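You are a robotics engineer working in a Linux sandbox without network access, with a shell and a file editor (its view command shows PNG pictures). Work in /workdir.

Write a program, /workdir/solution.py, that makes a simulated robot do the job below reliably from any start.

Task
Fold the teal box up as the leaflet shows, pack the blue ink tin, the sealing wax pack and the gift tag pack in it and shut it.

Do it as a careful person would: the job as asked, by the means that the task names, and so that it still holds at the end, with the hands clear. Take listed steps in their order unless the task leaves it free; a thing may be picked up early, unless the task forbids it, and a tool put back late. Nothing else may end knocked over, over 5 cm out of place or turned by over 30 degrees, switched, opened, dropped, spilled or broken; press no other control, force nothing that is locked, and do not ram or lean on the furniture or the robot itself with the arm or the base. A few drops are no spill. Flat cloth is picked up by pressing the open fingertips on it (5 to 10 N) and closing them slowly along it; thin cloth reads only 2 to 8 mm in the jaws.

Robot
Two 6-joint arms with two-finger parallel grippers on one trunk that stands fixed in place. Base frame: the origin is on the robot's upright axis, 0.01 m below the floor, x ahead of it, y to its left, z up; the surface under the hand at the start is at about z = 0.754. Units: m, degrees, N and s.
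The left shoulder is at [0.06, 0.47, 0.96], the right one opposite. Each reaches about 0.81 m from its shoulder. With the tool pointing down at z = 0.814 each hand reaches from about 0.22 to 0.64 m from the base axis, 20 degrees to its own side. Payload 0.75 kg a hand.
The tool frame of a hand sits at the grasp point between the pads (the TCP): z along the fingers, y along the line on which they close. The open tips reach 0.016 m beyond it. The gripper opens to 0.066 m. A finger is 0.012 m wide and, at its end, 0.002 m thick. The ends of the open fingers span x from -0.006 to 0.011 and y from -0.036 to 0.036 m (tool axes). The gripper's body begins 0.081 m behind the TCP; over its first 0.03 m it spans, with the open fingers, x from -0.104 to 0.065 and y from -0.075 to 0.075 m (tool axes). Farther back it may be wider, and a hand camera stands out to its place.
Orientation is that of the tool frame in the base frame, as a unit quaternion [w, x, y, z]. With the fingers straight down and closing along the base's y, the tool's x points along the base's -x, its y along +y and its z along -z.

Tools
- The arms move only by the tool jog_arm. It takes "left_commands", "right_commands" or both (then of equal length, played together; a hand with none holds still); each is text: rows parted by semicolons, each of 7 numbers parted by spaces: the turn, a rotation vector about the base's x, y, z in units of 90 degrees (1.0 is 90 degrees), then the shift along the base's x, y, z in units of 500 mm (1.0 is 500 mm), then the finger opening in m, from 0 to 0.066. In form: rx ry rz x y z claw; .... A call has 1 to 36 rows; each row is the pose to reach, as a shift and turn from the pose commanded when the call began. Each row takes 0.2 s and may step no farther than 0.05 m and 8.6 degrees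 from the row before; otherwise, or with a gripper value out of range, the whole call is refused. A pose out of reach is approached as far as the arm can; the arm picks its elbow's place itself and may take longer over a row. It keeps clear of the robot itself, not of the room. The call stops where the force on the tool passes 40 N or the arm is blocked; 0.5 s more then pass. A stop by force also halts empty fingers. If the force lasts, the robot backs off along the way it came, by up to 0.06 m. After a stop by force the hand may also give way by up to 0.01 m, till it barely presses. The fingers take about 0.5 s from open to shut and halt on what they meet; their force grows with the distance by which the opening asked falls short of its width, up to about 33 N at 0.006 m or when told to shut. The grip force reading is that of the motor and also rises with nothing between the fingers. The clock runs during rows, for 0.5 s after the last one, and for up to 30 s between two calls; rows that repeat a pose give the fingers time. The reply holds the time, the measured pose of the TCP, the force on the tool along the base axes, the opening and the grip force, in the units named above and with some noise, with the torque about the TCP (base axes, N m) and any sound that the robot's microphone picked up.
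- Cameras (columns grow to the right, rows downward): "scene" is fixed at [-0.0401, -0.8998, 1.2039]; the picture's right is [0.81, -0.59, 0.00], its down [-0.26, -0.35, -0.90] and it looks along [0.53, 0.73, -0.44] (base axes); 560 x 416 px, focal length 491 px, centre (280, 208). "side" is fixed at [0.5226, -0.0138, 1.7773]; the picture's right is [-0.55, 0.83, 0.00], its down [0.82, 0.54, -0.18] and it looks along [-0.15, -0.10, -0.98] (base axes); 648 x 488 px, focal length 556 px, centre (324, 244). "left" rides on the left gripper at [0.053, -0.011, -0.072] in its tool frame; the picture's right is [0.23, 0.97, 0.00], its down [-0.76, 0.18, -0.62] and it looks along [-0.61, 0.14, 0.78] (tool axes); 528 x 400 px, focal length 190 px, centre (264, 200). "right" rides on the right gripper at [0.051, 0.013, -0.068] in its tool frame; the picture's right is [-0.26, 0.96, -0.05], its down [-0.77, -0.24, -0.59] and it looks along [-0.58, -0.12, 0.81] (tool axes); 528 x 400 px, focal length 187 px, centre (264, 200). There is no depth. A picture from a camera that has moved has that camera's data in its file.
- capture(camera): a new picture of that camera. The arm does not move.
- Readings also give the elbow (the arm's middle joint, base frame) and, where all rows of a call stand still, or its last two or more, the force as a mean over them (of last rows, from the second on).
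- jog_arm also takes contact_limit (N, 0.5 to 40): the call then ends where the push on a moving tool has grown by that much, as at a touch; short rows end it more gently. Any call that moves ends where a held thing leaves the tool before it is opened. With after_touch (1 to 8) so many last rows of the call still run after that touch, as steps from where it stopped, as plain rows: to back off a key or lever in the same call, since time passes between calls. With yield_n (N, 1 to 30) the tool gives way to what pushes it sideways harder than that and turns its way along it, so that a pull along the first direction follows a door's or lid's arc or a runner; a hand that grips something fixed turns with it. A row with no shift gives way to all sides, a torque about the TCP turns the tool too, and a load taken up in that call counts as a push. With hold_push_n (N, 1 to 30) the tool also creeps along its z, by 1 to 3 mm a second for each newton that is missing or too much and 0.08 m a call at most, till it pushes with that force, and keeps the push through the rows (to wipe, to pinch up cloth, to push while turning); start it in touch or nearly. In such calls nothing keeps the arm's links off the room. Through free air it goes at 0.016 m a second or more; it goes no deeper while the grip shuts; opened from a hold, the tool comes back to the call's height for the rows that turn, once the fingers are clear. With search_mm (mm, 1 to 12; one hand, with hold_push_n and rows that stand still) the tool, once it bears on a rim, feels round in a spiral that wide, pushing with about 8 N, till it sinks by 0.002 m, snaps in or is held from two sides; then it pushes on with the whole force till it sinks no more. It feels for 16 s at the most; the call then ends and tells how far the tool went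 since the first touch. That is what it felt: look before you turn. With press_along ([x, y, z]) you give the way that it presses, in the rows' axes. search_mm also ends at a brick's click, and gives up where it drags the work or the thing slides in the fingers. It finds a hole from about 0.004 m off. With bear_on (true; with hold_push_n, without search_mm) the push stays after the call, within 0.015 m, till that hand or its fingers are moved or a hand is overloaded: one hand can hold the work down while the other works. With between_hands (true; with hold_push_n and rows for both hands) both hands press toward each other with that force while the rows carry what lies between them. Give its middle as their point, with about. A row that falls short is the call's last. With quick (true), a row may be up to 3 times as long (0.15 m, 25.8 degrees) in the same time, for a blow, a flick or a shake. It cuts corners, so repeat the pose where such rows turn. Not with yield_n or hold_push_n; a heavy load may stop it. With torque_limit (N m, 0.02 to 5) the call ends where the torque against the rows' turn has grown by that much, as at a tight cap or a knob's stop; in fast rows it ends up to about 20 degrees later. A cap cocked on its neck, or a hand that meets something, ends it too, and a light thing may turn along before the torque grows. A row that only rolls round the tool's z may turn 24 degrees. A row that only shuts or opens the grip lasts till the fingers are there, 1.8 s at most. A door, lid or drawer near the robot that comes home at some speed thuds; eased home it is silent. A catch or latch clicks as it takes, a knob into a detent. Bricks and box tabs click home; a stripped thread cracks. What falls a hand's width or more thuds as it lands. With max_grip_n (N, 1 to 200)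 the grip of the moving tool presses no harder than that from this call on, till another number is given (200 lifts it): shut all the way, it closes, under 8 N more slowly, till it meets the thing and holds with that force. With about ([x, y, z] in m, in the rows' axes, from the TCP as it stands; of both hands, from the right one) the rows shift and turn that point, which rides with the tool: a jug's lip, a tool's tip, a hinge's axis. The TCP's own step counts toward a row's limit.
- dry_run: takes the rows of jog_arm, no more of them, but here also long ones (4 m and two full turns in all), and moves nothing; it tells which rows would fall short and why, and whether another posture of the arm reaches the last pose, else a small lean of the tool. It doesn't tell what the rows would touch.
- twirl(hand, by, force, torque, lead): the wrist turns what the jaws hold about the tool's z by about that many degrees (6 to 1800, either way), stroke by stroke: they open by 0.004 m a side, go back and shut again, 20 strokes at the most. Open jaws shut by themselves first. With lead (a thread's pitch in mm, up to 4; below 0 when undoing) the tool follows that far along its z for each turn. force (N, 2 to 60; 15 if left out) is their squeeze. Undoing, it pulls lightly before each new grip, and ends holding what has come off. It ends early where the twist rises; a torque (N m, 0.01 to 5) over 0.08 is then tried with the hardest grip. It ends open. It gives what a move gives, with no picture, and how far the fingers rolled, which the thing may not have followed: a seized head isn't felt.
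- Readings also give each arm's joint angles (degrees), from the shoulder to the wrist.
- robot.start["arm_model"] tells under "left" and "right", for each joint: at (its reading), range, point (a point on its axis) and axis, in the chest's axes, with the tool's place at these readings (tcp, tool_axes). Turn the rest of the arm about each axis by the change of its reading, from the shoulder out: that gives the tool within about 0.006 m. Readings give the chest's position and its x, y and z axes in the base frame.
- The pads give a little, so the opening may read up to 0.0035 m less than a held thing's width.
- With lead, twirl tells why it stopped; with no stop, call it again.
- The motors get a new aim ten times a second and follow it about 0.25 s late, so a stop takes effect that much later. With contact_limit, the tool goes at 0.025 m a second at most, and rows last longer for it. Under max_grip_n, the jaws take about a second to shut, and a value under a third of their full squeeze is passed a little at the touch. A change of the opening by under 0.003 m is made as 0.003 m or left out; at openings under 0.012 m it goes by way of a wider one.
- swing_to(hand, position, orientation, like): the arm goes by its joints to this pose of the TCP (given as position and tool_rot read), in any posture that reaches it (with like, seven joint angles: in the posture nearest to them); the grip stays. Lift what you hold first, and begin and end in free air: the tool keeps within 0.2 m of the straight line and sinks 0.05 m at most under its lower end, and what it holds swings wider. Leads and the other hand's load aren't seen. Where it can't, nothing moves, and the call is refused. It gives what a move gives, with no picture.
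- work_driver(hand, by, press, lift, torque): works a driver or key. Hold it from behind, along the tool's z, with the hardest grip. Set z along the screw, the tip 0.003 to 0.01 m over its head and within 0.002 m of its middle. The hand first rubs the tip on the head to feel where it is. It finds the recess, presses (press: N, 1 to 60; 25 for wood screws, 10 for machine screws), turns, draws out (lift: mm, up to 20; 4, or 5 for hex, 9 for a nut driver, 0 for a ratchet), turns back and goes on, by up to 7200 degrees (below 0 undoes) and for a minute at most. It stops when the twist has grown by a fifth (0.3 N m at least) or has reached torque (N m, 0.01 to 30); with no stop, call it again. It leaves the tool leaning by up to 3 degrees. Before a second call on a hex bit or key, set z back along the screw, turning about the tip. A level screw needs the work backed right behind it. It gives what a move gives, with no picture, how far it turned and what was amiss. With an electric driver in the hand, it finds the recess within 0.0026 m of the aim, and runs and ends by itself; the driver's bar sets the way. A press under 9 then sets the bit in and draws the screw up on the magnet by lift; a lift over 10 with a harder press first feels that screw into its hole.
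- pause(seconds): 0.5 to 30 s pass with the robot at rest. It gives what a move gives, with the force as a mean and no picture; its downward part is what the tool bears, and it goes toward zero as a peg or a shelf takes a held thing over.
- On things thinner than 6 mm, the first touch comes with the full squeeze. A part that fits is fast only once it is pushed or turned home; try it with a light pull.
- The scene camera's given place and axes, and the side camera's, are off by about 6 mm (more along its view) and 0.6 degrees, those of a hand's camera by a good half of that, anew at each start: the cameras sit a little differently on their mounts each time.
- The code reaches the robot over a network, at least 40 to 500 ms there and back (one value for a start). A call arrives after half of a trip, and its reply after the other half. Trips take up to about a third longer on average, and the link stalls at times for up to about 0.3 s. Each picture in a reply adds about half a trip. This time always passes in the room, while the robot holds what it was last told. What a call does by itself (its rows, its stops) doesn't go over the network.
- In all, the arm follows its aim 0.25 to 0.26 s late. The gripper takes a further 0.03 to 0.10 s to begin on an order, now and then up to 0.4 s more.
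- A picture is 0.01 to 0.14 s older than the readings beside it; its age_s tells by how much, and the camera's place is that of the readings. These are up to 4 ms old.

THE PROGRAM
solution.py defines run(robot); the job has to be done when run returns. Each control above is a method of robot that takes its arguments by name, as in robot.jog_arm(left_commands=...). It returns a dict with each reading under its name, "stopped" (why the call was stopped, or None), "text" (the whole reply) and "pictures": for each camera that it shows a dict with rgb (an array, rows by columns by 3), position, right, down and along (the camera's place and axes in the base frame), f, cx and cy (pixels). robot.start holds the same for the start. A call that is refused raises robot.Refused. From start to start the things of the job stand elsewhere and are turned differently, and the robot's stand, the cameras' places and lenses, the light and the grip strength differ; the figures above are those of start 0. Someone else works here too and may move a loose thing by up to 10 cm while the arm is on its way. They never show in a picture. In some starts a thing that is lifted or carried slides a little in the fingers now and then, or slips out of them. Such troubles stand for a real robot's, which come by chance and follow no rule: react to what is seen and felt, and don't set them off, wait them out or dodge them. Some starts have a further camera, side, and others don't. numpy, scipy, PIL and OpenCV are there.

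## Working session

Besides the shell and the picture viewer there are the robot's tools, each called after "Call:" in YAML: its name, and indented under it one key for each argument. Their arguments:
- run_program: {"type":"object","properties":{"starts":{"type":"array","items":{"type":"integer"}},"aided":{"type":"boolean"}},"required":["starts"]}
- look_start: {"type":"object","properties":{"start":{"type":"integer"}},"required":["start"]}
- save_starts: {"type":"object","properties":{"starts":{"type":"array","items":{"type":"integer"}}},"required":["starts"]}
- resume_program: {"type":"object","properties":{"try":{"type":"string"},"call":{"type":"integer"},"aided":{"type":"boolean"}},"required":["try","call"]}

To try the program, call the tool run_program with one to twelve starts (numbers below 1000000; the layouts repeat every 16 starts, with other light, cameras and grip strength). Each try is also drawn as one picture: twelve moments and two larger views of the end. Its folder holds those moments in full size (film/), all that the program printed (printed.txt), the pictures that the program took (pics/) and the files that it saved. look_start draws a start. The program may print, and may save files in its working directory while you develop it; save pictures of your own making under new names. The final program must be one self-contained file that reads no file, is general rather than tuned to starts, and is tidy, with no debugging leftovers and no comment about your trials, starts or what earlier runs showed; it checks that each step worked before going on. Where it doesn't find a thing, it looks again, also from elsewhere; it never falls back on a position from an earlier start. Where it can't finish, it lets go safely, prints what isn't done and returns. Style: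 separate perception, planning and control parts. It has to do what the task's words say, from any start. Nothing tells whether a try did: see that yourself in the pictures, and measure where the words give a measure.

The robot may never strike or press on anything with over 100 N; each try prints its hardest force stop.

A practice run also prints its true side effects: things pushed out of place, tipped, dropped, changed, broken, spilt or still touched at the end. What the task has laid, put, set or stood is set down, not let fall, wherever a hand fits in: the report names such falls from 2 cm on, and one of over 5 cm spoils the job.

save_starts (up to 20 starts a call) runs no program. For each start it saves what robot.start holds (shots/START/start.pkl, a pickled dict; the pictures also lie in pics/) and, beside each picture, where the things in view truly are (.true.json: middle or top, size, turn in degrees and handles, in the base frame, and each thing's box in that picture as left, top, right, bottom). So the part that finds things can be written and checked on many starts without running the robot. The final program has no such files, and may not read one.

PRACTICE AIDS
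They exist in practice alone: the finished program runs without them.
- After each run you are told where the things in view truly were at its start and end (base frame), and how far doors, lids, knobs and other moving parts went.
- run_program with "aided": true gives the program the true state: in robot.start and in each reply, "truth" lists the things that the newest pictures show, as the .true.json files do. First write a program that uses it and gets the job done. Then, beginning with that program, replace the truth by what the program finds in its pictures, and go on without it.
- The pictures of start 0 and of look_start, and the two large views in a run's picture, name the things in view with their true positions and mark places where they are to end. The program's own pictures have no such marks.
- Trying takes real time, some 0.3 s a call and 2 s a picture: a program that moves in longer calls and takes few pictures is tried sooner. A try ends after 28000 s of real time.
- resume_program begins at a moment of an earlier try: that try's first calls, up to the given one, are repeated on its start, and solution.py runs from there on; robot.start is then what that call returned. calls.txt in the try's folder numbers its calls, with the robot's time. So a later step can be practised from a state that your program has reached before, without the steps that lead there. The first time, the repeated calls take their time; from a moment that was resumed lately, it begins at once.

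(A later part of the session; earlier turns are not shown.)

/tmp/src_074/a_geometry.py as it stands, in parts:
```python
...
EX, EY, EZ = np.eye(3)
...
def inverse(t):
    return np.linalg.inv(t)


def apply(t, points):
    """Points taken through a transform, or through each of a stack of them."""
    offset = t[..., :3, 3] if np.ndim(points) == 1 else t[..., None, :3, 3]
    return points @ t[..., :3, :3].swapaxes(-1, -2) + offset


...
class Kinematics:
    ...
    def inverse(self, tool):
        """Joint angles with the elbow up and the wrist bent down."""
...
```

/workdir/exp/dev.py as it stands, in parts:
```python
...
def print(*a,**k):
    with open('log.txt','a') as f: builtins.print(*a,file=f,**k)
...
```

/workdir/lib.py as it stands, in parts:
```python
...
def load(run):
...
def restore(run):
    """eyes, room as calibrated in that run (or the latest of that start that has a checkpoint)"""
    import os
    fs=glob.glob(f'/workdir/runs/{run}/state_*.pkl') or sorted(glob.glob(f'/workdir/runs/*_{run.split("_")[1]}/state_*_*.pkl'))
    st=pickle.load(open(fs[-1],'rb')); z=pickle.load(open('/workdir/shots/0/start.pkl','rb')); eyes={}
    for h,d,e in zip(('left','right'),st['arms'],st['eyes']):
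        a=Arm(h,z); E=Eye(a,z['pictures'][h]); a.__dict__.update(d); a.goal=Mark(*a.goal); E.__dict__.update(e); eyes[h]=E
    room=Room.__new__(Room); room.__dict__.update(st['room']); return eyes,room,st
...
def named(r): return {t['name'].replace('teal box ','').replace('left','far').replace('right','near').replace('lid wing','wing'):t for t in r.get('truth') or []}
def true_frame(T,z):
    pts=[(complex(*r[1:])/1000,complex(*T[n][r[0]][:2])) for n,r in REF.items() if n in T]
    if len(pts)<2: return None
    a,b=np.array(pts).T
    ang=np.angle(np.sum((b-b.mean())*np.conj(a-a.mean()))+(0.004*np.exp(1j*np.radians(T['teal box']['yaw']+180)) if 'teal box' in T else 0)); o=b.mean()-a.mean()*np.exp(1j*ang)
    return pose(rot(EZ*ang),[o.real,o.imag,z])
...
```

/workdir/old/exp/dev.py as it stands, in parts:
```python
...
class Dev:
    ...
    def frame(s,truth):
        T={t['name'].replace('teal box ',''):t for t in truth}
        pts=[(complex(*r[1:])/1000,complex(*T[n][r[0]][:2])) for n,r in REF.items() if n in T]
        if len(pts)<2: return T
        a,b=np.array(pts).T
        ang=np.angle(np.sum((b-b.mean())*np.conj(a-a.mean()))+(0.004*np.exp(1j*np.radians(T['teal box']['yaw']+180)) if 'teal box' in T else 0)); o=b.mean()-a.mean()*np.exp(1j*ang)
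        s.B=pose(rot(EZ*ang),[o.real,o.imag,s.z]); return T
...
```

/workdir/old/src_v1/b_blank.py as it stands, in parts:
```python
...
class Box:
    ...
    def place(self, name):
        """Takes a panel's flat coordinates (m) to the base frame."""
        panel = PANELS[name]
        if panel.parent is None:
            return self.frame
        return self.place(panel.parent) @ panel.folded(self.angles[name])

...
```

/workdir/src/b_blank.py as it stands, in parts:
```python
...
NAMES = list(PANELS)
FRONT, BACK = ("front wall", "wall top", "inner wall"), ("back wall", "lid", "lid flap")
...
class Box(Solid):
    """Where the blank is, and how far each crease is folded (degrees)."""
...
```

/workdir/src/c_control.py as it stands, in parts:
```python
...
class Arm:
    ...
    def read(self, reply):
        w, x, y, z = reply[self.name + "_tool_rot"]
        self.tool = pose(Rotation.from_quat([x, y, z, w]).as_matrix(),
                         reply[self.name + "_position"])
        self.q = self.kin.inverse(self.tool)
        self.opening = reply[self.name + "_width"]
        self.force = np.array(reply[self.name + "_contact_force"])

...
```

```bash
cd /workdir && cat tk3.py; cat lib.py | head -80; for s in 35 37 39 40 43 44 46 47; do echo "--- $s"; W=150 ./seg 076 $s shut | head -14 | cut -c1-130; done
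```

```text
"""tuck: lower tip on flap (along,off), upper tip over lid (off), right tips y vs back wall, forces"""
from lib import *
for a in sys.argv[1:]:
    run=a.split(',')[0].replace('_','_start'); eyes,room,st=restore(run); ang={}; L=load(run)
    txt=open(f'runs/{run}/log.txt').read().split('== shut')[1]; ns=[]; rows=[]
    for l in txt.split('\n'):
        if 'glimpse' in l: rows=[]
        m=re.match(r'\s+(\d+) .*\| [lr] e',l)
        if m: rows.append(int(m[1]))
        if ' met ' in l and len(rows)>=10: ns.append([rows[i] for i in (3,5,6,7,8)]); rows=[]
    ns=ns[int(a.split(',')[1])] if ',' in a else ns[0]; print(a)
    for n,name,kw,r,note in L:
        T=named(r)
        for k,t in T.items():
            if 'now' in t and k in NAMES: ang[k]=t['now']
        if n+1 in ns and r:
            B=Box(true_frame(T,room.z),ang); s=''
            for h in ('left','right'):
                A=eyes[h].arm; A.read(r); tips=[apply(A.tip,sg*EY*(A.opening/2+.001)) for sg in (1,-1)]; tips.sort(key=lambda p:p[2])
                F=B.frame[:3,:3].T@A.force
                if h=='left':
                    lo=apply(inverse(B.place['lid flap']),tips[0])*1000; up=apply(inverse(B.place['lid']),tips[1])*1000
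                    s+=' lower x%.0f r%.0f off%.0f upper %.0f off%.0f F%s'%(lo[0],-lo[1]-288.2,-lo[2],-up[1]-288.2,-up[2],F.round())
                else: s+=' | right y,z %s F%s'%([(apply(inverse(B.frame),p)[1:]*1000).round().tolist() for p in tips],F.round())
            print('  ',n,'%.0f/%.0f/%.0f'%tuple(ang[k] for k in BACK),'tilt',T['teal box'].get('tilt',0),s)
import pickle,glob,sys,json
from PIL import Image
for f in sorted(glob.glob('/workdir/src/*.py')): exec(compile(open(f).read(),f,'exec'))
np.set_printoptions(precision=2,suppress=True,linewidth=200)
def load(run):
    out=[]
    with open(f'/workdir/runs/{run}/log.pkl','rb') as f:
        while True:
            try: out.append(pickle.load(f))
            except Exception: break
    files=sorted([f for f in glob.glob(f'/workdir/runs/{run}/pics/*.png')],key=lambda f:int(f.split('/')[-1].split('_')[0]))
    caps=[o for o in out if o[1]=='capture']
    for o,f in zip(caps,files[len(files)-len(caps):]):
        for p in o[3]['pictures'].values(): p['file']=f
    return out
def meas(r,h):
    q=r[h+'_tool_rot']; return pose(Rotation.from_quat(q[1:]+q[:1]).as_matrix(), r[h+'_position'])
def getpic(r):
    p=dict(list(r['pictures'].values())[0]); p['rgb']=np.array(Image.open(p['file']).convert('RGB')); return p
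def trueframe(i):
    T={}
    for f in glob.glob(f'/workdir/shots/{i}/pics/*.true.json'):
        for t in json.load(open(f))['things']: T[t['name'].replace('teal box ','')]=t
    ref={'back wall':((0,-108.3),(0,-81.6)),'front wall':((0,108.1),(0,81.6)),'inner wall':((0,167.5),(0,141.3)),'left side':((120.5,0),(94,0)),'right side':((-120.5,0),(-94,0)),'wall top':((0,138),(0,134.5)),
    'left back ear':((120.5,-107.5),(121.3,-78.3)),'right back ear':((-120.5,-107.5),(-121.3,-78.3)),'left front ear':((120.5,107.5),(121.3,78.3)),'right front ear':((-120.5,107.5),(-121.3,78.3))}
    A=[];B=[]
    for n,(c,p) in ref.items():
        if n in T: A+=[c,p];B+=[T[n]['centre'],T[n]['pivot']]
    A=np.array(A)/1000;B=np.array(B);a=A[:,0]+1j*A[:,1];b=B[:,0]+1j*B[:,1]
    ang=np.angle(np.sum((b-b.mean())*np.conj(a-a.mean()))); o=b.mean()-a.mean()*np.exp(1j*ang)
    z=(sum(T['teal box']['foot_top_z'])+T['teal box']['centre'][2])/3-0.0015
    return pose(rot(EZ*ang),[o.real,o.imag,z]),T
def survey(run):
    i=int(run.split('start')[1]); L=load(run); st=L[0][3] if 'rgb' in L[0][3]['pictures']['left'] else pickle.load(open(f'/workdir/shots/{i}/start.pkl','rb'))
    eyes=[Eye(Arm(h,st),st['pictures'][h]) for h in ('left','right')]
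    views=[e.view(getpic(l[3])) for e in eyes for l in [l for l in L if l[1]=='capture' and l[2]['camera']==e.arm.name][:10]]
    rough=spot_box([View(st['pictures'][c]) for c in ('scene','left','right')],Box(shift(.745*EZ)))
    box,met=calibrate(eyes,views,rough); return eyes,views,box,met

def lastrun(start): return sorted(glob.glob(f'/workdir/runs/*_start{start}'))[-1].split('/')[-1]
def restore(run):
    """eyes, room as calibrated in that run (or the latest of that start that has a checkpoint)"""
    import os
    fs=glob.glob(f'/workdir/runs/{run}/state_*.pkl') or sorted(glob.glob(f'/workdir/runs/*_{run.split("_")[1]}/state_*_*.pkl'))
    st=pickle.load(open(fs[-1],'rb')); z=pickle.load(open('/workdir/shots/0/start.pkl','rb')); eyes={}
    for h,d,e in zip(('left','right'),st['arms'],st['eyes']):
        a=Arm(h,z); E=Eye(a,z['pictures'][h]); a.__dict__.update(d); a.goal=Mark(*a.goal); E.__dict__.update(e); eyes[h]=E
    room=Room.__new__(Room); room.__dict__.update(st['room']); return eyes,room,st
REF={'teal box':('centre',0,0),'back wall':('pivot',0,-81.6),'front wall':('pivot',0,81.6),'far side':('pivot',94,0),'near side':('pivot',-94,0),'inside':('top',0,-1.8)}
def named(r): return {t['name'].replace('teal box ','').replace('left','far').replace('right','near').replace('lid wing','wing'):t for t in r.get('truth') or []}
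def true_frame(T,z):
    pts=[(complex(*r[1:])/1000,complex(*T[n][r[0]][:2])) for n,r in REF.items() if n in T]
    if len(pts)<2: return None
    a,b=np.array(pts).T
    ang=np.angle(np.sum((b-b.mean())*np.conj(a-a.mean()))+(0.004*np.exp(1j*np.radians(T['teal box']['yaw']+180)) if 'teal box' in T else 0)); o=b.mean()-a.mean()*np.exp(1j*ang)
    return pose(rot(EZ*ang),[o.real,o.imag,z])
def looks(run,only=None):
    """every track() call of a run: call number, views, prior box, unsure, result, true box"""
    eyes,room,st=restore(run); caps=[]; ang={}; w={'left':OPEN,'right':OPEN}; B=None
    for n,name,kw,r,note in load(run):
        for h in w: w[h]=r.get(h+'_width',w[h])
        T=named(r); ang.update({k:t['now'] for k,t in T.items() if k in PANELS}); F=true_frame(T,room.z); B=B if F is None else F
        if name=='capture': caps.append((kw['camera'],r,dict(w)))
        if name=='track' and (only is None or n in only):
            views=[]
            for c,r,ww in [c for c in caps if c[0] in w][-note[0]:]: eyes[c].arm.opening=ww[c]; views.append(eyes[c].view(getpic(r)))
            yield n,views,Box(*note[1:3]),note[3],Box(*note[4:6]),Box(note[4] if B is None else B,ang)
def overlay(v,*solids,k=1):
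    im=cv2.resize((255*((v.rgb-4).clip(0,255)/255)**.8).astype('u1'),None,fx=k,fy=k); im[cv2.resize(np.uint8(v.hidden),None,fx=k,fy=k)>0,2]=90
    for s,c in zip(solids,((255,0,0),(255,255,0),(255,0,255))):
        for p in v.outline(s)[1]: cv2.circle(im,tuple(np.int32((p+.5)*k*8-4)),8,c,-1,shift=3)
    return im
def sheet(ims,cols):
    ims=list(ims)
    while len(ims)%cols: ims.append(ims[0]*0)
    Image.fromarray(np.vstack([np.hstack(ims[i:i+cols]) for i in range(0,len(ims),cols)])).save('/workdir/tmp/m.png')
def state(run,k):
    import types
    run=run if '_' in str(run) else lastrun(run)
    sts=[pickle.load(open(f,'rb')) for f in sorted(glob.glob(f'/workdir/runs/*_{run.split("_")[1]}/state_*_*.pkl')) if f.split('/')[-2]<=run]
--- 35
== shut the lid: [r0 8] 735 glimpse 0.46 moved 0 4 0 err -1 3 -0.2 LF 25/38
 738 | box 1 1 0 | l e -1 -1 0 w56 g0 F -2 5 2
 741 LF=43 lid=58 | box 1 1 0 | r e 2 1 3 w55 g0 F -6 -5 1
 743 | box 1 1 0 | l e 1 -1 1 w56 g0 F 1 -4 -4
 746 LF=45 lid=64 | box 1 1 0 | l e 0 -1 1 w35 g0 F 0 -2 4
 748 BW=90 | box 1 1 0 | r e 0 -1 -1 w55 g0 F 1 0 3
 750 LF=48 | box 1 3 0 | r e 3 -4 0 w55 g0 F -4 -4 4
 759 BW=87 LF=36 NBE=89 lid=89 | box 1 -5 -1 | l e 9 3 4 w33 g0 F -1 11 13
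 762 LF=53 BW=91 FW=91 FBE=109 lid=84 NBE=110 | box 1 0 0 | l e 4 -6 18 w58 g0 F -2 10 26
 764 LF=49 FBE=92 NBE=92 FW=90 lid=74 | box 1 4 0 | l e 1 0 0 w58 g0 F 0 1 -4
 766 | box 1 4 0 | r e 0 -1 1 w55 g0 F 0 1 -4
 771 met 0.54 moved -2 2 0 err -2 -2 -0.1 BW 54/48 lid 39/48 LF 61/45
 775 met 0.55 moved -1 2 0 err -2 -2 -0.0 BW 55/48 lid 39/48 LF 62/45
 [r0 11] 777 glimpse 0.44 moved -2 2 5 err -4 0 4.5 lid 39/48 LF 62/45
--- 37
== shut the lid: [r0 7 -> 360 -40 10] [r10 25] 688 glimpse 0.78 moved 0 -1 0 err 2 1 1.0
 690 | box -4 -2 -1 | r e -2 0 -2 w2 g0 F -5 0 3
 692 BW=40 | box 35 0 -15 | r e -2 0 -2 w2 g0 F -10 -2 1
 694 | box 35 0 -15 | r e 1 -1 0 w30 g0 F 0 1 -4
 698 met 0.85 moved -1 -2 0 err 2 2 0.3
 [r0 7] 700 glimpse 0.62 moved 0 -3 0 err 2 -1 0.4
 703 | box -2 -2 0 | l e 0 0 0 w55 g0 F -2 5 3
 706 LF=49 lid=59 | box -2 -2 0 | r e -1 2 2 w56 g0 F -5 -5 2
 708 | box -2 -2 0 | l e 0 0 0 w55 g0 F 3 -4 -4
 711 lid=62 | box -2 -2 0 | l e 0 -1 2 w35 g0 F 0 -2 4
 713 BW=90 | box -2 -2 0 | r e 0 1 1 w56 g0 F 1 1 2
 715 LF=53 | box -2 -1 0 | r e 1 -3 -1 w56 g0 F -6 -4 2
 724 LF=3 BW=89 lid=77 | box -1 3 -1 | l e -2 0 2 w34 g0 F -2 0 4
 727 LF=-17 lid=90 | box 0 3 -2 | l e 0 0 0 w59 g0 F 0 -1 4
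--- 39
== shut the lid: [r0 7] 740 glimpse 0.45 moved 2 -3 -1 err 0 -1 0.3
 743 | box 2 -1 -1 | l e 0 0 0 w55 g0 F -6 5 2
 746 LF=48 lid=59 | box 1 -2 -1 | r e 1 0 2 w56 g0 F -4 -7 2
 748 | box 1 -2 -1 | l e 0 0 1 w55 g0 F 6 -4 -4
 751 lid=63 | box 1 -2 -1 | l e -1 -1 2 w35 g0 F 1 -2 4
 753 BW=90 | box 1 -2 -1 | r e 1 1 0 w56 g0 F 1 1 3
 755 LF=50 | box 2 0 -1 | r e 3 -2 -1 w56 g0 F -3 -4 2
 764 LF=107 BW=89 lid=80 | box 0 2 -1 | l e 6 5 0 w32 g0 F 0 3 4
 767 LF=88 lid=92 NBE=90 | box 1 8 -1 | l e 1 -1 2 w58 g0 F 1 -1 3
 769 | box 1 8 -1 | l e 1 0 0 w58 g0 F 0 1 -5
 771 | box 1 8 -1 | r e 0 0 0 w56 g0 F 5 2 -3
 776 met 0.87 moved 0 11 -1 err -1 3 0.5 BW 88/88 lid 92/92 LF 90/88
MARK call 777 t 1546.7
--- 40
== shut the lid: [r0 7 -> 385 -60 -15] [l5 25] 730 glimpse 0.73 moved 1 0 0 err 2 1 -0.2
 732 | box -4 -1 0 | l e -3 1 -2 w2 g0 F -2 2 5
 734 | box 1 -19 6 | l e 0 0 -2 w2 g0 F -8 8 1
 736 | box 1 -19 6 | l e 1 -1 -1 w30 g0 F 1 0 -3
 741 met 0.65 moved 1 0 1 err 2 1 -0.2
 [r0 7] 743 glimpse 0.52 moved 0 -4 0 err 2 -3 -0.2
 746 | box -2 -1 0 | l e 1 0 1 w56 g0 F -6 3 2
 749 LF=47 lid=60 | box -2 -1 0 | r e -1 1 2 w55 g0 F -3 -7 1
 751 | box -2 -1 0 | l e 0 1 -1 w56 g0 F 8 -2 -4
 754 lid=63 | box -2 -1 0 | l e 0 0 0 w35 g0 F 2 -1 4
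 756 BW=90 | box -2 -1 0 | r e 0 2 1 w55 g0 F 0 2 3
 758 LF=52 | box -2 1 0 | r e 1 -2 -1 w55 g0 F -3 -6 2
 767 LF=-5 BW=88 lid=78 | box 9 16 0 | l e -1 -2 2 w32 g0 F 1 0 5
 770 BW=90 NBE=90 lid=77 | box 11 13 0 | l e 10 -1 24 w58 g0 F -2 3 21
--- 43
== shut the lid: [r0 7 -> 285 -120 0] [r12 25] 808 glimpse 0.60 moved 0 -1 0 err -2 1 0.2
 810 | box 3 -1 0 | r e 0 0 -1 w2 g0 F 0 3 2
 812 | box 7 -24 5 | r e -1 0 -1 w2 g0 F 4 7 -2
 814 | box 7 -24 5 | r e 1 -1 0 w30 g0 F 0 0 -3
 818 met 0.51 moved -1 1 0 err -2 1 0.1
 822 met 0.48 moved -2 1 0 err -3 1 0.1
 836 met 0.36 moved -1 2 -1 err -2 2 -0.5
 840 met 0.58 moved -1 -1 0 err -4 1 0.1
 [r0 7] 842 glimpse 0.29 moved -1 -10 0 err -5 -9 0.2
 845 | box 4 -1 0 | l e 0 -1 0 w55 g0 F -3 6 2
 848 LF=50 lid=60 | box 4 -1 0 | r e 1 1 2 w56 g0 F -4 -4 2
 850 | box 4 -1 0 | l e 0 -1 -1 w55 g0 F 2 -5 -5
 853 lid=62 | box 4 -1 0 | l e 0 -1 2 w35 g0 F 0 -2 3
 855 BW=90 | box 4 -1 0 | r e -1 1 1 w56 g0 F 1 1 2
--- 44
== shut the lid: [r0 8] 750 glimpse 0.50 moved 2 3 0 err -4 6 0.0 LF 25/36
 753 | box 5 -3 0 | l e 0 1 -2 w55 g0 F -5 4 2
 756 LF=40 lid=59 | box 5 -3 0 | r e 2 1 1 w56 g0 F -10 -11 0
 758 | box 5 -3 0 | l e 0 -1 0 w55 g0 F 5 -3 -4
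 761 lid=65 | box 5 -4 0 | l e 0 0 1 w35 g0 F 1 -2 3
 763 BW=90 | box 5 -3 0 | r e 1 1 0 w56 g0 F 2 1 2
 765 LF=41 | box 6 -2 -1 | r e 2 -3 0 w56 g0 F -7 -5 2
 774 LF=98 BW=87 lid=83 NBE=89 | box 5 -3 -1 | l e 4 4 -1 w34 g0 F 0 3 3
 777 LF=87 lid=93 | box 5 3 -1 | l e 0 -1 0 w58 g0 F 0 -1 3
 779 | box 5 3 -1 | l e 0 0 -1 w58 g0 F -1 0 -4
 781 | box 5 3 -1 | r e -1 0 0 w56 g0 F 7 2 -3
 786 met 0.74 moved 2 6 -1 err -3 3 0.2 BW 88/88 lid 92/93 LF 90/87
MARK call 787 t 1592.4
--- 46
== shut the lid: [r0 8] 740 glimpse 0.32 moved -1 0 1 err 5 7 0.1 LF 25/39
 743 | box -6 -7 1 | l e 0 0 2 w55 g0 F -3 4 1
 746 LF=47 lid=57 | box -6 -7 1 | r e -1 3 1 w56 g0 F -6 -5 1
 748 | box -6 -7 1 | l e 0 0 2 w55 g0 F 3 -3 -4
 751 lid=62 | box -6 -7 1 | l e -1 1 2 w35 g0 F 0 0 4
 753 BW=90 | box -5 -7 1 | r e 0 1 -1 w56 g0 F 1 0 2
 755 LF=61 lid=59 | box -5 0 0 | r e 4 -6 0 w56 g0 F -5 -4 2
 ! 762 stopped in row 1 (left hand): the held thing left the tool
 766 LF=-2 BW=88 lid=81 | box -5 4 0 | l e 4 1 1 w32 g0 F 0 1 4
 769 LF=-17 BW=90 lid=89 | box -4 6 0 | l e 1 0 1 w58 g0 F -1 0 5
 771 LF=-5 BW=88 lid=70 | box -4 8 1 | l e 1 -1 1 w58 g0 F 1 0 -4
 773 | box -4 8 0 | r e 1 0 -1 w56 g0 F 3 1 -3
 778 met 0.73 moved 1 8 0 err 6 0 -0.4 BW 48/48 lid 51/50 LF 20/-2
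 [r0 25] 780 glimpse 0.12 moved 5 -9 -3 err 10 -9 -3.3 LF 20/-2
--- 47
== shut the lid: [r0 8] 759 glimpse 0.25 moved 1 8 0 err 3 12 0.6 lid 1/12 LF 25/37
 763 met 0.65 moved -2 1 0 err 0 5 0.8 BW 40/35 lid 1/12 LF 45/37
 [r0 7] 767 | box 0 -5 -1 | l e 1 1 2 w55 g0 F -4 5 2
 770 LF=47 lid=60 | box 0 -5 -1 | r e 1 0 2 w55 g0 F -4 -6 1
 772 | box 0 -5 -1 | l e 0 -1 0 w55 g0 F 3 -4 -4
 775 lid=63 | box 0 -5 -1 | l e -1 -1 1 w35 g0 F 0 0 4
 777 BW=90 | box 0 -5 -1 | r e 0 1 1 w55 g0 F 1 1 3
 779 LF=52 | box 0 -2 -1 | r e 2 -3 -1 w55 g0 F -3 -5 3
 788 LF=-3 BW=88 lid=79 | box 4 2 -2 | l e -4 -2 2 w32 g0 F -2 0 4
 791 LF=-17 lid=90 | box 6 2 -2 | l e 1 0 1 w58 g0 F 0 -1 4
 793 LF=-6 BW=86 lid=72 | box 6 3 -2 | l e 2 0 0 w58 g0 F 0 0 -4
 795 | box 6 3 -1 | r e 0 1 0 w55 g0 F 5 1 -4
 800 met 0.82 moved 6 9 -1 err 0 4 0.7 BW 50/49 lid 51/52 LF 44/-2
 [r0 25] 802 glimpse 0.19 moved 4 -15 0 err 4 -10 0.7 LF 44/-2
```

```bash
cd /workdir && cat > tk4.py <<'E'
"""tuck per call: RUN_START:a-b"""
from lib import *
for a in sys.argv[1:]:
    run=a.split(':')[0].replace('_','_start'); lo_,hi_=map(int,a.split(':')[1].split('-')); eyes,room,st=restore(run); ang={}; L=load(run); print(a)
    for n,name,kw,r,note in L:
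        T=named(r)
        for k,t in T.items():
            if 'now' in t and k in NAMES: ang[k]=t['now']
        if lo_<=n<=hi_ and r and name!='capture':
            B=Box(true_frame(T,room.z),ang); s=''
            for h in ('left','right'):
                A=eyes[h].arm; A.read(r); tips=[apply(A.tip,sg*EY*(A.opening/2+.001)) for sg in (1,-1)]; tips.sort(key=lambda p:p[2])
                F=B.frame[:3,:3].T@A.force
                if h=='left':
                    lo=apply(inverse(B.place['lid flap']),tips[0])*1000; up=apply(inverse(B.place['lid']),tips[1])*1000
                    s+=' lower %s r%.0f off%.0f upper %.0f off%.0f w%.0f F%s'%((apply(inverse(B.frame),tips[0])[1:]*1000).round(),-lo[1]-288.2,-lo[2],-up[1]-288.2,-up[2],A.opening*1000,F.round())
                else: s+=' | right y %s F%s'%([int(apply(inverse(B.frame),p)[1]*1000) for p in tips],F.round())
            print('  ',n,'%.0f/%.0f/%.0f'%tuple(ang[k] for k in BACK),'t',T['teal box'].get('tilt',0),s)
E
./py tk4.py 076_32:769-787 076_37:710-726 076_39:750-768 076_35:745-763 076_47:774-790; grep -n "flap" src/b_blank.py
```

```text
076_32:769-787
   769 37/62/55 t 0  lower [ 81. 115.] r133 off-145 upper -13 off-170 w35 F[ 1. -0.  3.] | right y [71, 69] F[-3. -4.  2.]
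   771 90/62/55 t 0  lower [ 81. 115.] r29 off1 upper 17 off13 w35 F[ 0. -1.  3.] | right y [-112, -113] F[1. 1. 2.]
   773 90/61/58 t 0  lower [ 80. 115.] r29 off1 upper 17 off12 w35 F[1. 0. 2.] | right y [-84, -84] F[-3. -4.  2.]
   775 90/61/66 t 0  lower [ 79. 110.] r32 off0 upper -1 off24 w54 F[-7.  6.  1.] | right y [-84, -85] F[-3. -5.  2.]
   776 90/64/71 t 0  lower [ 79. 102.] r31 off0 upper -6 off23 w54 F[-0.  2.  4.] | right y [-84, -85] F[-3. -5.  1.]
   777 90/63/85 t 0  lower [ 73. 100.] r31 off1 upper -12 off21 w54 F[-6.  7.  3.] | right y [-84, -85] F[-3. -5.  2.]
   778 90/54/66 t 0  lower [63. 96.] r45 off-34 upper -19 off-0 w54 F[-1.  2.  3.] | right y [-85, -85] F[-4. -4.  2.]
   779 90/53/50 t 0  lower [57. 91.] r28 off-52 upper -28 off-0 w54 F[-6.  3.  1.] | right y [-85, -84] F[-3. -4.  2.]
   780 90/64/17 t 0  lower [56. 87.] r-6 off-35 upper -26 off-0 w32 F[-1. -2.  4.] | right y [-90, -88] F[-3. -4.  2.]
   781 90/64/16 t 0  lower [57. 87.] r-6 off-35 upper -26 off-0 w32 F[-9.  4.  3.] | right y [-92, -91] F[-2. -3.  2.]
   782 87/80/-3 t 0  lower [62. 62.] r-11 off-28 upper -27 off-0 w32 F[0. 1. 4.] | right y [-92, -90] F[-2. -4.  2.]
   784 90/89/-21 t 0  lower [91. 33.] r8 off-33 upper -35 off-1 w58 F[ 1. -0.  4.] | right y [-90, -89] F[-3. -3.  2.]
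   785 90/89/-21 t 0  lower [90. 33.] r8 off-33 upper -35 off-1 w58 F[ 2. -1.  4.] | right y [-90, -89] F[-2. -4.  2.]
   787 85/72/-5 t 0  lower [89. 80.] r15 off-47 upper -21 off-1 w58 F[ 0. -0. -4.] | right y [-90, -89] F[-3. -4.  3.]
076_37:710-726
   710 40/62/49 t 0  lower [ 81. 117.] r117 off-145 upper -4 off-159 w35 F[ 0. -2.  4.] | right y [70, 71] F[-5. -5.  0.]
   712 90/62/49 t 0  lower [ 81. 117.] r28 off0 upper 18 off15 w35 F[ 1. -1.  4.] | right y [-112, -111] F[1. 1. 2.]
   714 90/62/53 t 0  lower [ 80. 116.] r28 off0 upper 17 off14 w35 F[ 0. -1.  3.] | right y [-83, -83] F[-6. -4.  2.]
   716 90/62/66 t 0  lower [ 78. 110.] r30 off-0 upper -3 off26 w54 F[-3.  7.  2.] | right y [-83, -83] F[-4. -3.  2.]
   717 90/62/74 t 0  lower [ 76. 105.] r29 off0 upper -7 off25 w54 F[0. 1. 4.] | right y [-83, -83] F[-5. -4.  2.]
   718 90/64/81 t 0  lower [75. 98.] r30 off0 upper -12 off23 w54 F[-1.  6.  3.] | right y [-83, -83] F[-5. -5.  3.]
   719 90/65/92 t 0  lower [71. 93.] r30 off1 upper -18 off21 w54 F[-2.  9.  4.] | right y [-83, -83] F[-5. -6.  2.]
   720 90/54/51 t 0  lower [62. 90.] r33 off-49 upper -25 off-1 w54 F[-3.  5.  2.] | right y [-84, -83] F[-5. -3.  2.]
   721 90/65/19 t 0  lower [63. 85.] r1 off-35 upper -22 off-1 w33 F[-1. -0.  4.] | right y [-84, -84] F[-4. -4.  2.]
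   722 90/65/19 t 0  lower [63. 86.] r2 off-35 upper -21 off-1 w33 F[-5.  5.  2.] | right y [-85, -83] F[-4. -2.  2.]
   723 89/77/3 t 0  lower [68. 61.] r-4 off-32 upper -24 off-1 w34 F[-2.  0.  4.] | right y [-84, -85] F[-5. -4.  2.]
   725 90/90/-17 t 0  lower [95. 30.] r15 off-34 upper -31 off-2 w59 F[-1.  1.  6.] | right y [-85, -83] F[-4. -4.  2.]
   726 90/90/-17 t 0  lower [95. 30.] r15 off-34 upper -31 off-1 w59 F[-0. -1.  4.] | right y [-83, -85] F[-5. -3.  3.]
076_39:750-768
   750 40/63/48 t 0  lower [ 80. 117.] r113 off-142 upper -0 off-155 w35 F[ 1. -2.  4.] | right y [69, 68] F[-4. -5.  1.]
   752 90/63/48 t 0  lower [ 80. 117.] r25 off2 upper 17 off19 w35 F[ 1. -2.  3.] | right y [-112, -113] F[1. 1. 3.]
   754 90/63/50 t 0  lower [ 80. 117.] r25 off2 upper 16 off19 w35 F[ 2. -1.  3.] | right y [-83, -83] F[-3. -4.  2.]
   756 90/63/63 t 0  lower [ 79. 109.] r27 off0 upper -3 off28 w54 F[-8.  6.  3.] | right y [-83, -83] F[-2. -3.  2.]
   757 90/64/71 t 0  lower [ 77. 103.] r27 off0 upper -9 off27 w54 F[-7.  7.  3.] | right y [-83, -83] F[-2. -4.  2.]
   758 90/65/81 t 0  lower [74. 98.] r27 off1 upper -13 off25 w54 F[-6.  7.  3.] | right y [-83, -83] F[-1. -4.  2.]
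   759 90/66/89 t 0  lower [72. 93.] r27 off1 upper -18 off24 w54 F[-6.  9.  2.] | right y [-83, -83] F[-2. -4.  2.]
   760 90/67/101 t 0  lower [67. 89.] r28 off1 upper -24 off23 w54 F[-6.  9.  4.] | right y [-83, -83] F[-2. -4.  2.]
   761 89/68/110 t 0  lower [61. 87.] r30 off1 upper -21 off1 w32 F[2. 0. 4.] | right y [-84, -84] F[-2. -4.  2.]
   762 89/69/109 t 0  lower [63. 84.] r29 off1 upper -21 off1 w32 F[ 8. -6. -3.] | right y [-84, -84] F[-3. -3.  2.]
   763 89/80/107 t 0  lower [67. 60.] r26 off1 upper -24 off1 w32 F[-0.  3.  4.] | right y [-84, -84] F[-2. -4.  2.]
   765 88/92/88 t 0  lower [89. 32.] r26 off17 upper -34 off0 w58 F[ 1. -1.  3.] | right y [-88, -88] F[-2. -3.  2.]
   766 88/92/88 t 0  lower [89. 32.] r26 off17 upper -35 off0 w58 F[ 1. -1.  3.] | right y [-88, -88] F[-2. -2.  2.]
   768 88/92/88 t 0  lower [90. 79.] r-22 off20 upper -33 off48 w58 F[-1.  1. -5.] | right y [-88, -88] F[-2. -3.  2.]
076_35:745-763
   745 41/64/45 t 0  lower [ 78. 116.] r105 off-143 upper 0 off-150 w35 F[ 0. -2.  4.] | right y [66, 65] F[-6. -5.  0.]
   747 90/64/45 t 0  lower [ 78. 116.] r22 off0 upper 14 off21 w35 F[-0. -2.  3.] | right y [-116, -116] F[1. 0. 3.]
   749 90/64/48 t 0  lower [ 77. 116.] r21 off1 upper 13 off21 w35 F[-0. -1.  4.] | right y [-86, -87] F[-4. -4.  4.]
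   751 90/65/53 t 0  lower [ 75. 110.] r18 off-1 upper -8 off37 w54 F[-2.  8.  3.] | right y [-86, -87] F[-4. -2.  2.]
   752 90/67/63 t 0  lower [ 73. 103.] r17 off-1 upper -13 off35 w54 F[-1.  6.  5.] | right y [-87, -87] F[-4. -4.  2.]
   753 89/70/72 t 0  lower [72. 96.] r18 off-2 upper -17 off33 w54 F[-2.  9.  5.] | right y [-87, -88] F[-4. -5.  2.]
   754 86/75/79 t 0  lower [67. 91.] r18 off-2 upper -21 off32 w54 F[-1. 10.  4.] | right y [-90, -91] F[-6. -6.  2.]
   755 86/77/84 t 0  lower [66. 88.] r11 off-2 upper -26 off37 w54 F[-1. 12.  5.] | right y [-89, -90] F[-5. -6.  2.]
   756 87/81/59 t 0  lower [69. 82.] r6 off-2 upper -16 off22 w33 F[0. 2. 4.] | right y [-89, -90] F[-5. -7.  2.]
   757 87/81/58 t 0  lower [71. 81.] r7 off-1 upper -16 off22 w33 F[3. 0. 1.] | right y [-88, -89] F[-4. -7.  1.]
   758 87/88/37 t 0  lower [73. 63.] r6 off-1 upper -18 off22 w33 F[-1. 11. 13.] | right y [-89, -89] F[ -4. -10.   1.]
   760 91/84/52 t 0  lower [91. 48.] r28 off-2 upper -33 off8 w58 F[-3. 10. 27.] | right y [-86, -86] F[-3. -5.  2.]
   761 91/84/53 t 0  lower [91. 48.] r28 off-2 upper -33 off8 w58 F[-2. 10. 26.] | right y [-86, -86] F[-4. -5.  2.]
   763 90/74/49 t 0  lower [93. 80.] r31 off-1 upper -24 off15 w58 F[-0.  1. -4.] | right y [-87, -86] F[-5. -2.  2.]
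076_47:774-790
   774 35/63/48 t 0  lower [ 83. 116.] r118 off-161 upper -11 off-173 w35 F[ 0. -0.  4.] | right y [71, 71] F[-4. -5.  1.]
   776 90/63/48 t 0  lower [ 83. 116.] r29 off2 upper 20 off16 w35 F[-0. -1.  3.] | right y [-108, -108] F[0. 1. 3.]
   778 90/63/51 t 0  lower [ 81. 116.] r27 off2 upper 18 off17 w35 F[-1. -0.  4.] | right y [-81, -81] F[-3. -6.  3.]
   780 90/65/56 t 0  lower [ 80. 109.] r24 off2 upper -3 off33 w54 F[-4.  7.  1.] | right y [-81, -81] F[-3. -4.  2.]
   781 90/67/62 t 0  lower [ 80. 103.] r24 off2 upper -7 off31 w54 F[-2.  5.  3.] | right y [-81, -81] F[-3. -4.  1.]
   782 90/68/76 t 0  lower [77. 97.] r23 off2 upper -12 off29 w54 F[-3.  9.  4.] | right y [-81, -82] F[-4. -6.  2.]
   783 90/69/88 t 0  lower [72. 93.] r20 off2 upper -18 off30 w54 F[-3. 10.  4.] | right y [-81, -82] F[-2. -6.  0.]
   784 88/72/95 t 0  lower [70. 89.] r19 off3 upper -22 off30 w54 F[-3. 11.  4.] | right y [-82, -82] F[-2. -7.  2.]
   785 88/67/18 t 0  lower [57. 87.] r-2 off-35 upper -24 off-0 w32 F[ 2. -1.  5.] | right y [-83, -84] F[-3. -3.  1.]
   786 90/65/16 t 0  lower [59. 87.] r-3 off-34 upper -23 off-0 w31 F[ 3. -7. -2.] | right y [-85, -86] F[-2. -3.  2.]
   787 88/79/-3 t 0  lower [67. 61.] r-7 off-28 upper -23 off0 w32 F[-2. -0.  4.] | right y [-83, -84] F[-3. -3.  1.]
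   789 89/90/-17 t 0  lower [95. 32.] r15 off-33 upper -30 off0 w59 F[1. 0. 4.] | right y [-83, -85] F[-2. -3.  2.]
   790 89/90/-17 t 0  lower [94. 31.] r15 off-33 upper -30 off-0 w58 F[ 0. -0.  4.] | right y [-83, -84] F[-3. -3.  2.]
40:        "lid flap": Panel("lid", (0, -288.2), -90, 43.8, both_halves([(73, -332), (83, -288.2)])),
58:FRONT, BACK = ("front wall", "wall top", "inner wall"), ("back wall", "lid", "lid flap")
```

```bash
cd /workdir && ./py tk4.py 076_32:799-806 076_32:829-834; sed -n '/^def tucks/,/^def lid_presses/p' /tmp/src_074/f_strokes.py; ./sum 074 | sed 's/ .*|sl/ sl/'; ./sum 073 | sed 's/ .*|sl/ sl/'; cat cap.py
```

```text
076_32:799-806
   799 48/50/-1 t 0  lower [90. 45.] r-126 off-204 upper -122 off-206 w55 F[-7.  4.  2.] | right y [-148, -148] F[-0.  0.  4.]
   801 48/58/-1 t 14  lower [96. 37.] r-104 off-206 upper -98 off-209 w55 F[ 2. -0. -0.] | right y [13, 9] F[2. 3. 2.]
   802 48/57/-1 t 12  lower [96. 37.] r-105 off-206 upper -100 off-209 w55 F[ 2.  0. -1.] | right y [12, 8] F[-0. -2. -4.]
   803 48/57/-1 t 11  lower [96. 39.] r-104 off-206 upper -99 off-209 w55 F[ 4. -1. -5.] | right y [11, 8] F[-0. -1. -3.]
   804 48/52/6 t 0  lower [89. 40.] r-98 off-216 upper -117 off-211 w55 F[ 5. -1. -4.] | right y [-13, -12] F[-1.  1. -4.]
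   805 48/52/6 t 0  lower [109. 101.] r-34 off-219 upper -54 off-221 w66 F[ 8. -4. -3.] | right y [-13, -12] F[-0.  1. -4.]
   806 48/52/6 t 0  lower [109. 101.] r-34 off-219 upper -54 off-221 w66 F[ 8. -3. -3.] | right y [-315, -381] F[3. 3. 0.]
076_32:829-834
   829 50/51/6 t 0  lower [90. 44.] r-89 off-212 upper -110 off-202 w56 F[-5.  3.  2.] | right y [-133, -133] F[ 3.  2. -1.]
   831 50/57/6 t 18  lower [97. 35.] r-74 off-215 upper -95 off-207 w56 F[-2.  2. -0.] | right y [22, 20] F[2. 3. 2.]
   832 50/57/6 t 15  lower [96. 35.] r-76 off-214 upper -96 off-207 w56 F[-2.  3. -0.] | right y [21, 19] F[ 1.  0. -2.]
   833 50/57/6 t 14  lower [98. 36.] r-75 off-216 upper -96 off-206 w56 F[ 1. -1. -4.] | right y [22, 20] F[ 1.  1. -4.]
   834 50/52/6 t 0  lower [94. 37.] r-92 off-219 upper -117 off-203 w56 F[ 2. -0. -5.] | right y [-4, -2] F[ 0. -0. -5.]
def tucks(box, hands, last):
    """The right hand pushes the lid over, and the left one tucks its flap in; each backs the other.

    The lower finger bends the flap to the last angle while the upper one keeps the lid down.
    """
    def tuck(yaw, lid, flap, lean, away=(0, 0)):
        raised = box.folded({"back wall": 90, "lid": lid, "lid flap": flap})
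        lower = on_panel(raised, "lid flap", 0, -317, 0)[1:] + away
        return stance(box, (0, *(lower - polar(17.5, -lean))), yaw, lean, 35)

    def backing(arm, *places):
        return [stance(box, (0, y, z), -90, 45 * arm.side, 56) for y, z in places]

    (left, right), (wall, lid, flap) = hands.arms, map(box.angles.get, BACK)
    push, upright = partial(lid_push, box, 166 if lid < 15 else 125), min(50, 2 * lid)
    swing = [push(*angles) for angles in (*np.linspace((wall, lid), (90, upright), 7),
                                          *np.linspace((91, upright), (91, 60), 7))]
    before = Hold(left, *backing(left, (150, 85), (105, 44), (87, 44)))
    for finger in (partial(tuck, yaw) for yaw in (0, 180)):
        bend = [finger(*angles, 45) for angles in np.linspace((64, flap + 10), (69, last), 7)]
        yield Plan([Travel(right, push(wall, lid, 45).raised(0.05)), *before.begin,
                    Move(right, push(wall, lid, 30), *swing, speed=BRISK), before.release,
                    Travel(left, finger(55, flap, 60, (60, 0))),
                    Move(left, *[finger(lid, flap + 5, 60) for lid in (55, 59, 63)]),
                    Move(right, push(91, 50), *backing(right, (-50, 135), (-115, 75)), speed=BRISK),
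                    Move(right, *backing(right, (-110, 42), (-81, 42))),
                    Move(left, *bend[:4]), Move(left, *bend[4:]), Move(left, finger(78.5, last, 45)),
                    Move(left, finger(78.5, last, 45, (6, 1)), finger(78.5, last, 45, (80, 45))),
                    Move(right, *backing(right, (-125, 42), (-210, 110)), speed=BRISK), Travel(left)])


def lid_presses(box, hands):
074_start19 sl:1+1s => the box can't be made out 1817.0
074_start21 sl:3+1s => ok 1736.5
074_start23 sl:8+11s !11 => the lid doesn't stay shut 1428.5
074_start24 sl:6+3s => the box can't be made out 1401.1
074_start26 sl:2+1s => ok 1594.6
074_start27 sl:2+1s => ok 1932.8
074_start28 fb:0|s:13+3s L-67 !3|fbe:1+1s|nbe:1|ffe:1+1s|nfe:1+1s|sfw:1+1s|lfw:0+1s L-27 => the hands have no room for it 864.0
074_start29 sl:6+1s => ok 2057.2
074_start30 fb:0|s:5+1s L5 !3 => the box can't be made out 89.7
074_start31 sl:2 => ok 1395.9
073_start2 sl:3+1s L1 => ok 1587.9
073_start4 sl:3+1s => ok 1610.3
073_start6 sl:2+1s L6 => ok 1526.3
073_start9 sl:2+1s L7 => ok 1500.4
073_start10 fb:0|s:11+1s L-4 !4 => the box can't be made out 86.5
073_start12 fb:0|s:3+2s L-67 !2 => the box can't be made out 89.8
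073_start13 sl:2 L7 => ok 1650.9
073_start14 fb:0|s:11+1s L5 !2|fbe:1|nbe:2 !1|ffe:1|nfe:1+1s|sfw:1|lfw:1+1s|lw:10+2s L7|lf:4 !1|bw:1+1s|pbit:1|pswp:1+1s|pgtp:0 L-31 => the hands have no room for it 1265.9
073_start15 sl:1+4s L-3 !1 => the box can't be made out 1658.9
"""cap.py COLS SCALE RUN:call,call ... -> tmp/m.png"""
from lib import *
ims=[]
for a in sys.argv[3:]:
    run,ns=a.split(':'); L=[l for l in load(run) if l[1]=='capture']
    for n in ns.split(','):
        l=min(L,key=lambda l:abs(l[0]-int(n))); im=getpic(l[3])['rgb']; k=float(sys.argv[2]); im=cv2.resize((255*(im/255.)**.6).astype('u1'),(int(528*k),int(400*k)),interpolation=cv2.INTER_AREA); cv2.putText(im,str(l[0]),(3,14),0,.5,(255,255,0)); ims.append(im)
sheet(ims,int(sys.argv[1]))
```

```bash
cd /workdir && ls runs/076_start32/ runs/076_start32/film | head -50; ./py cap.py 3 1 076_start32:765,770,774,783,800,830
```

```text
runs/076_start32/:
calls.txt
film
film.png
log.pkl
log.txt
pics
printed.txt
solution.py
state_1092.8_-0.026.pkl
state_1178.9_0.041.pkl
state_1246.1_0.095.pkl
state_1300.1_0.226.pkl
state_1371.6_0.158.pkl
state_1517.4_0.248.pkl
state_355.1_0.036.pkl
state_422.8_0.063.pkl
state_474.2_0.077.pkl
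state_527.0_0.026.pkl
state_604.7_-0.141.pkl
state_659.3_-0.066.pkl
state_768.1_0.245.pkl
state_86.2_-0.072.pkl

runs/076_start32/film:
00_0s.png
01_290s.png
02_734s.png
03_747s.png
04_989s.png
05_1514s.png
06_1559s.png
07_1580s.png
08_1704s.png
09_1767s.png
10_1872s.png
11_1941s.png
```

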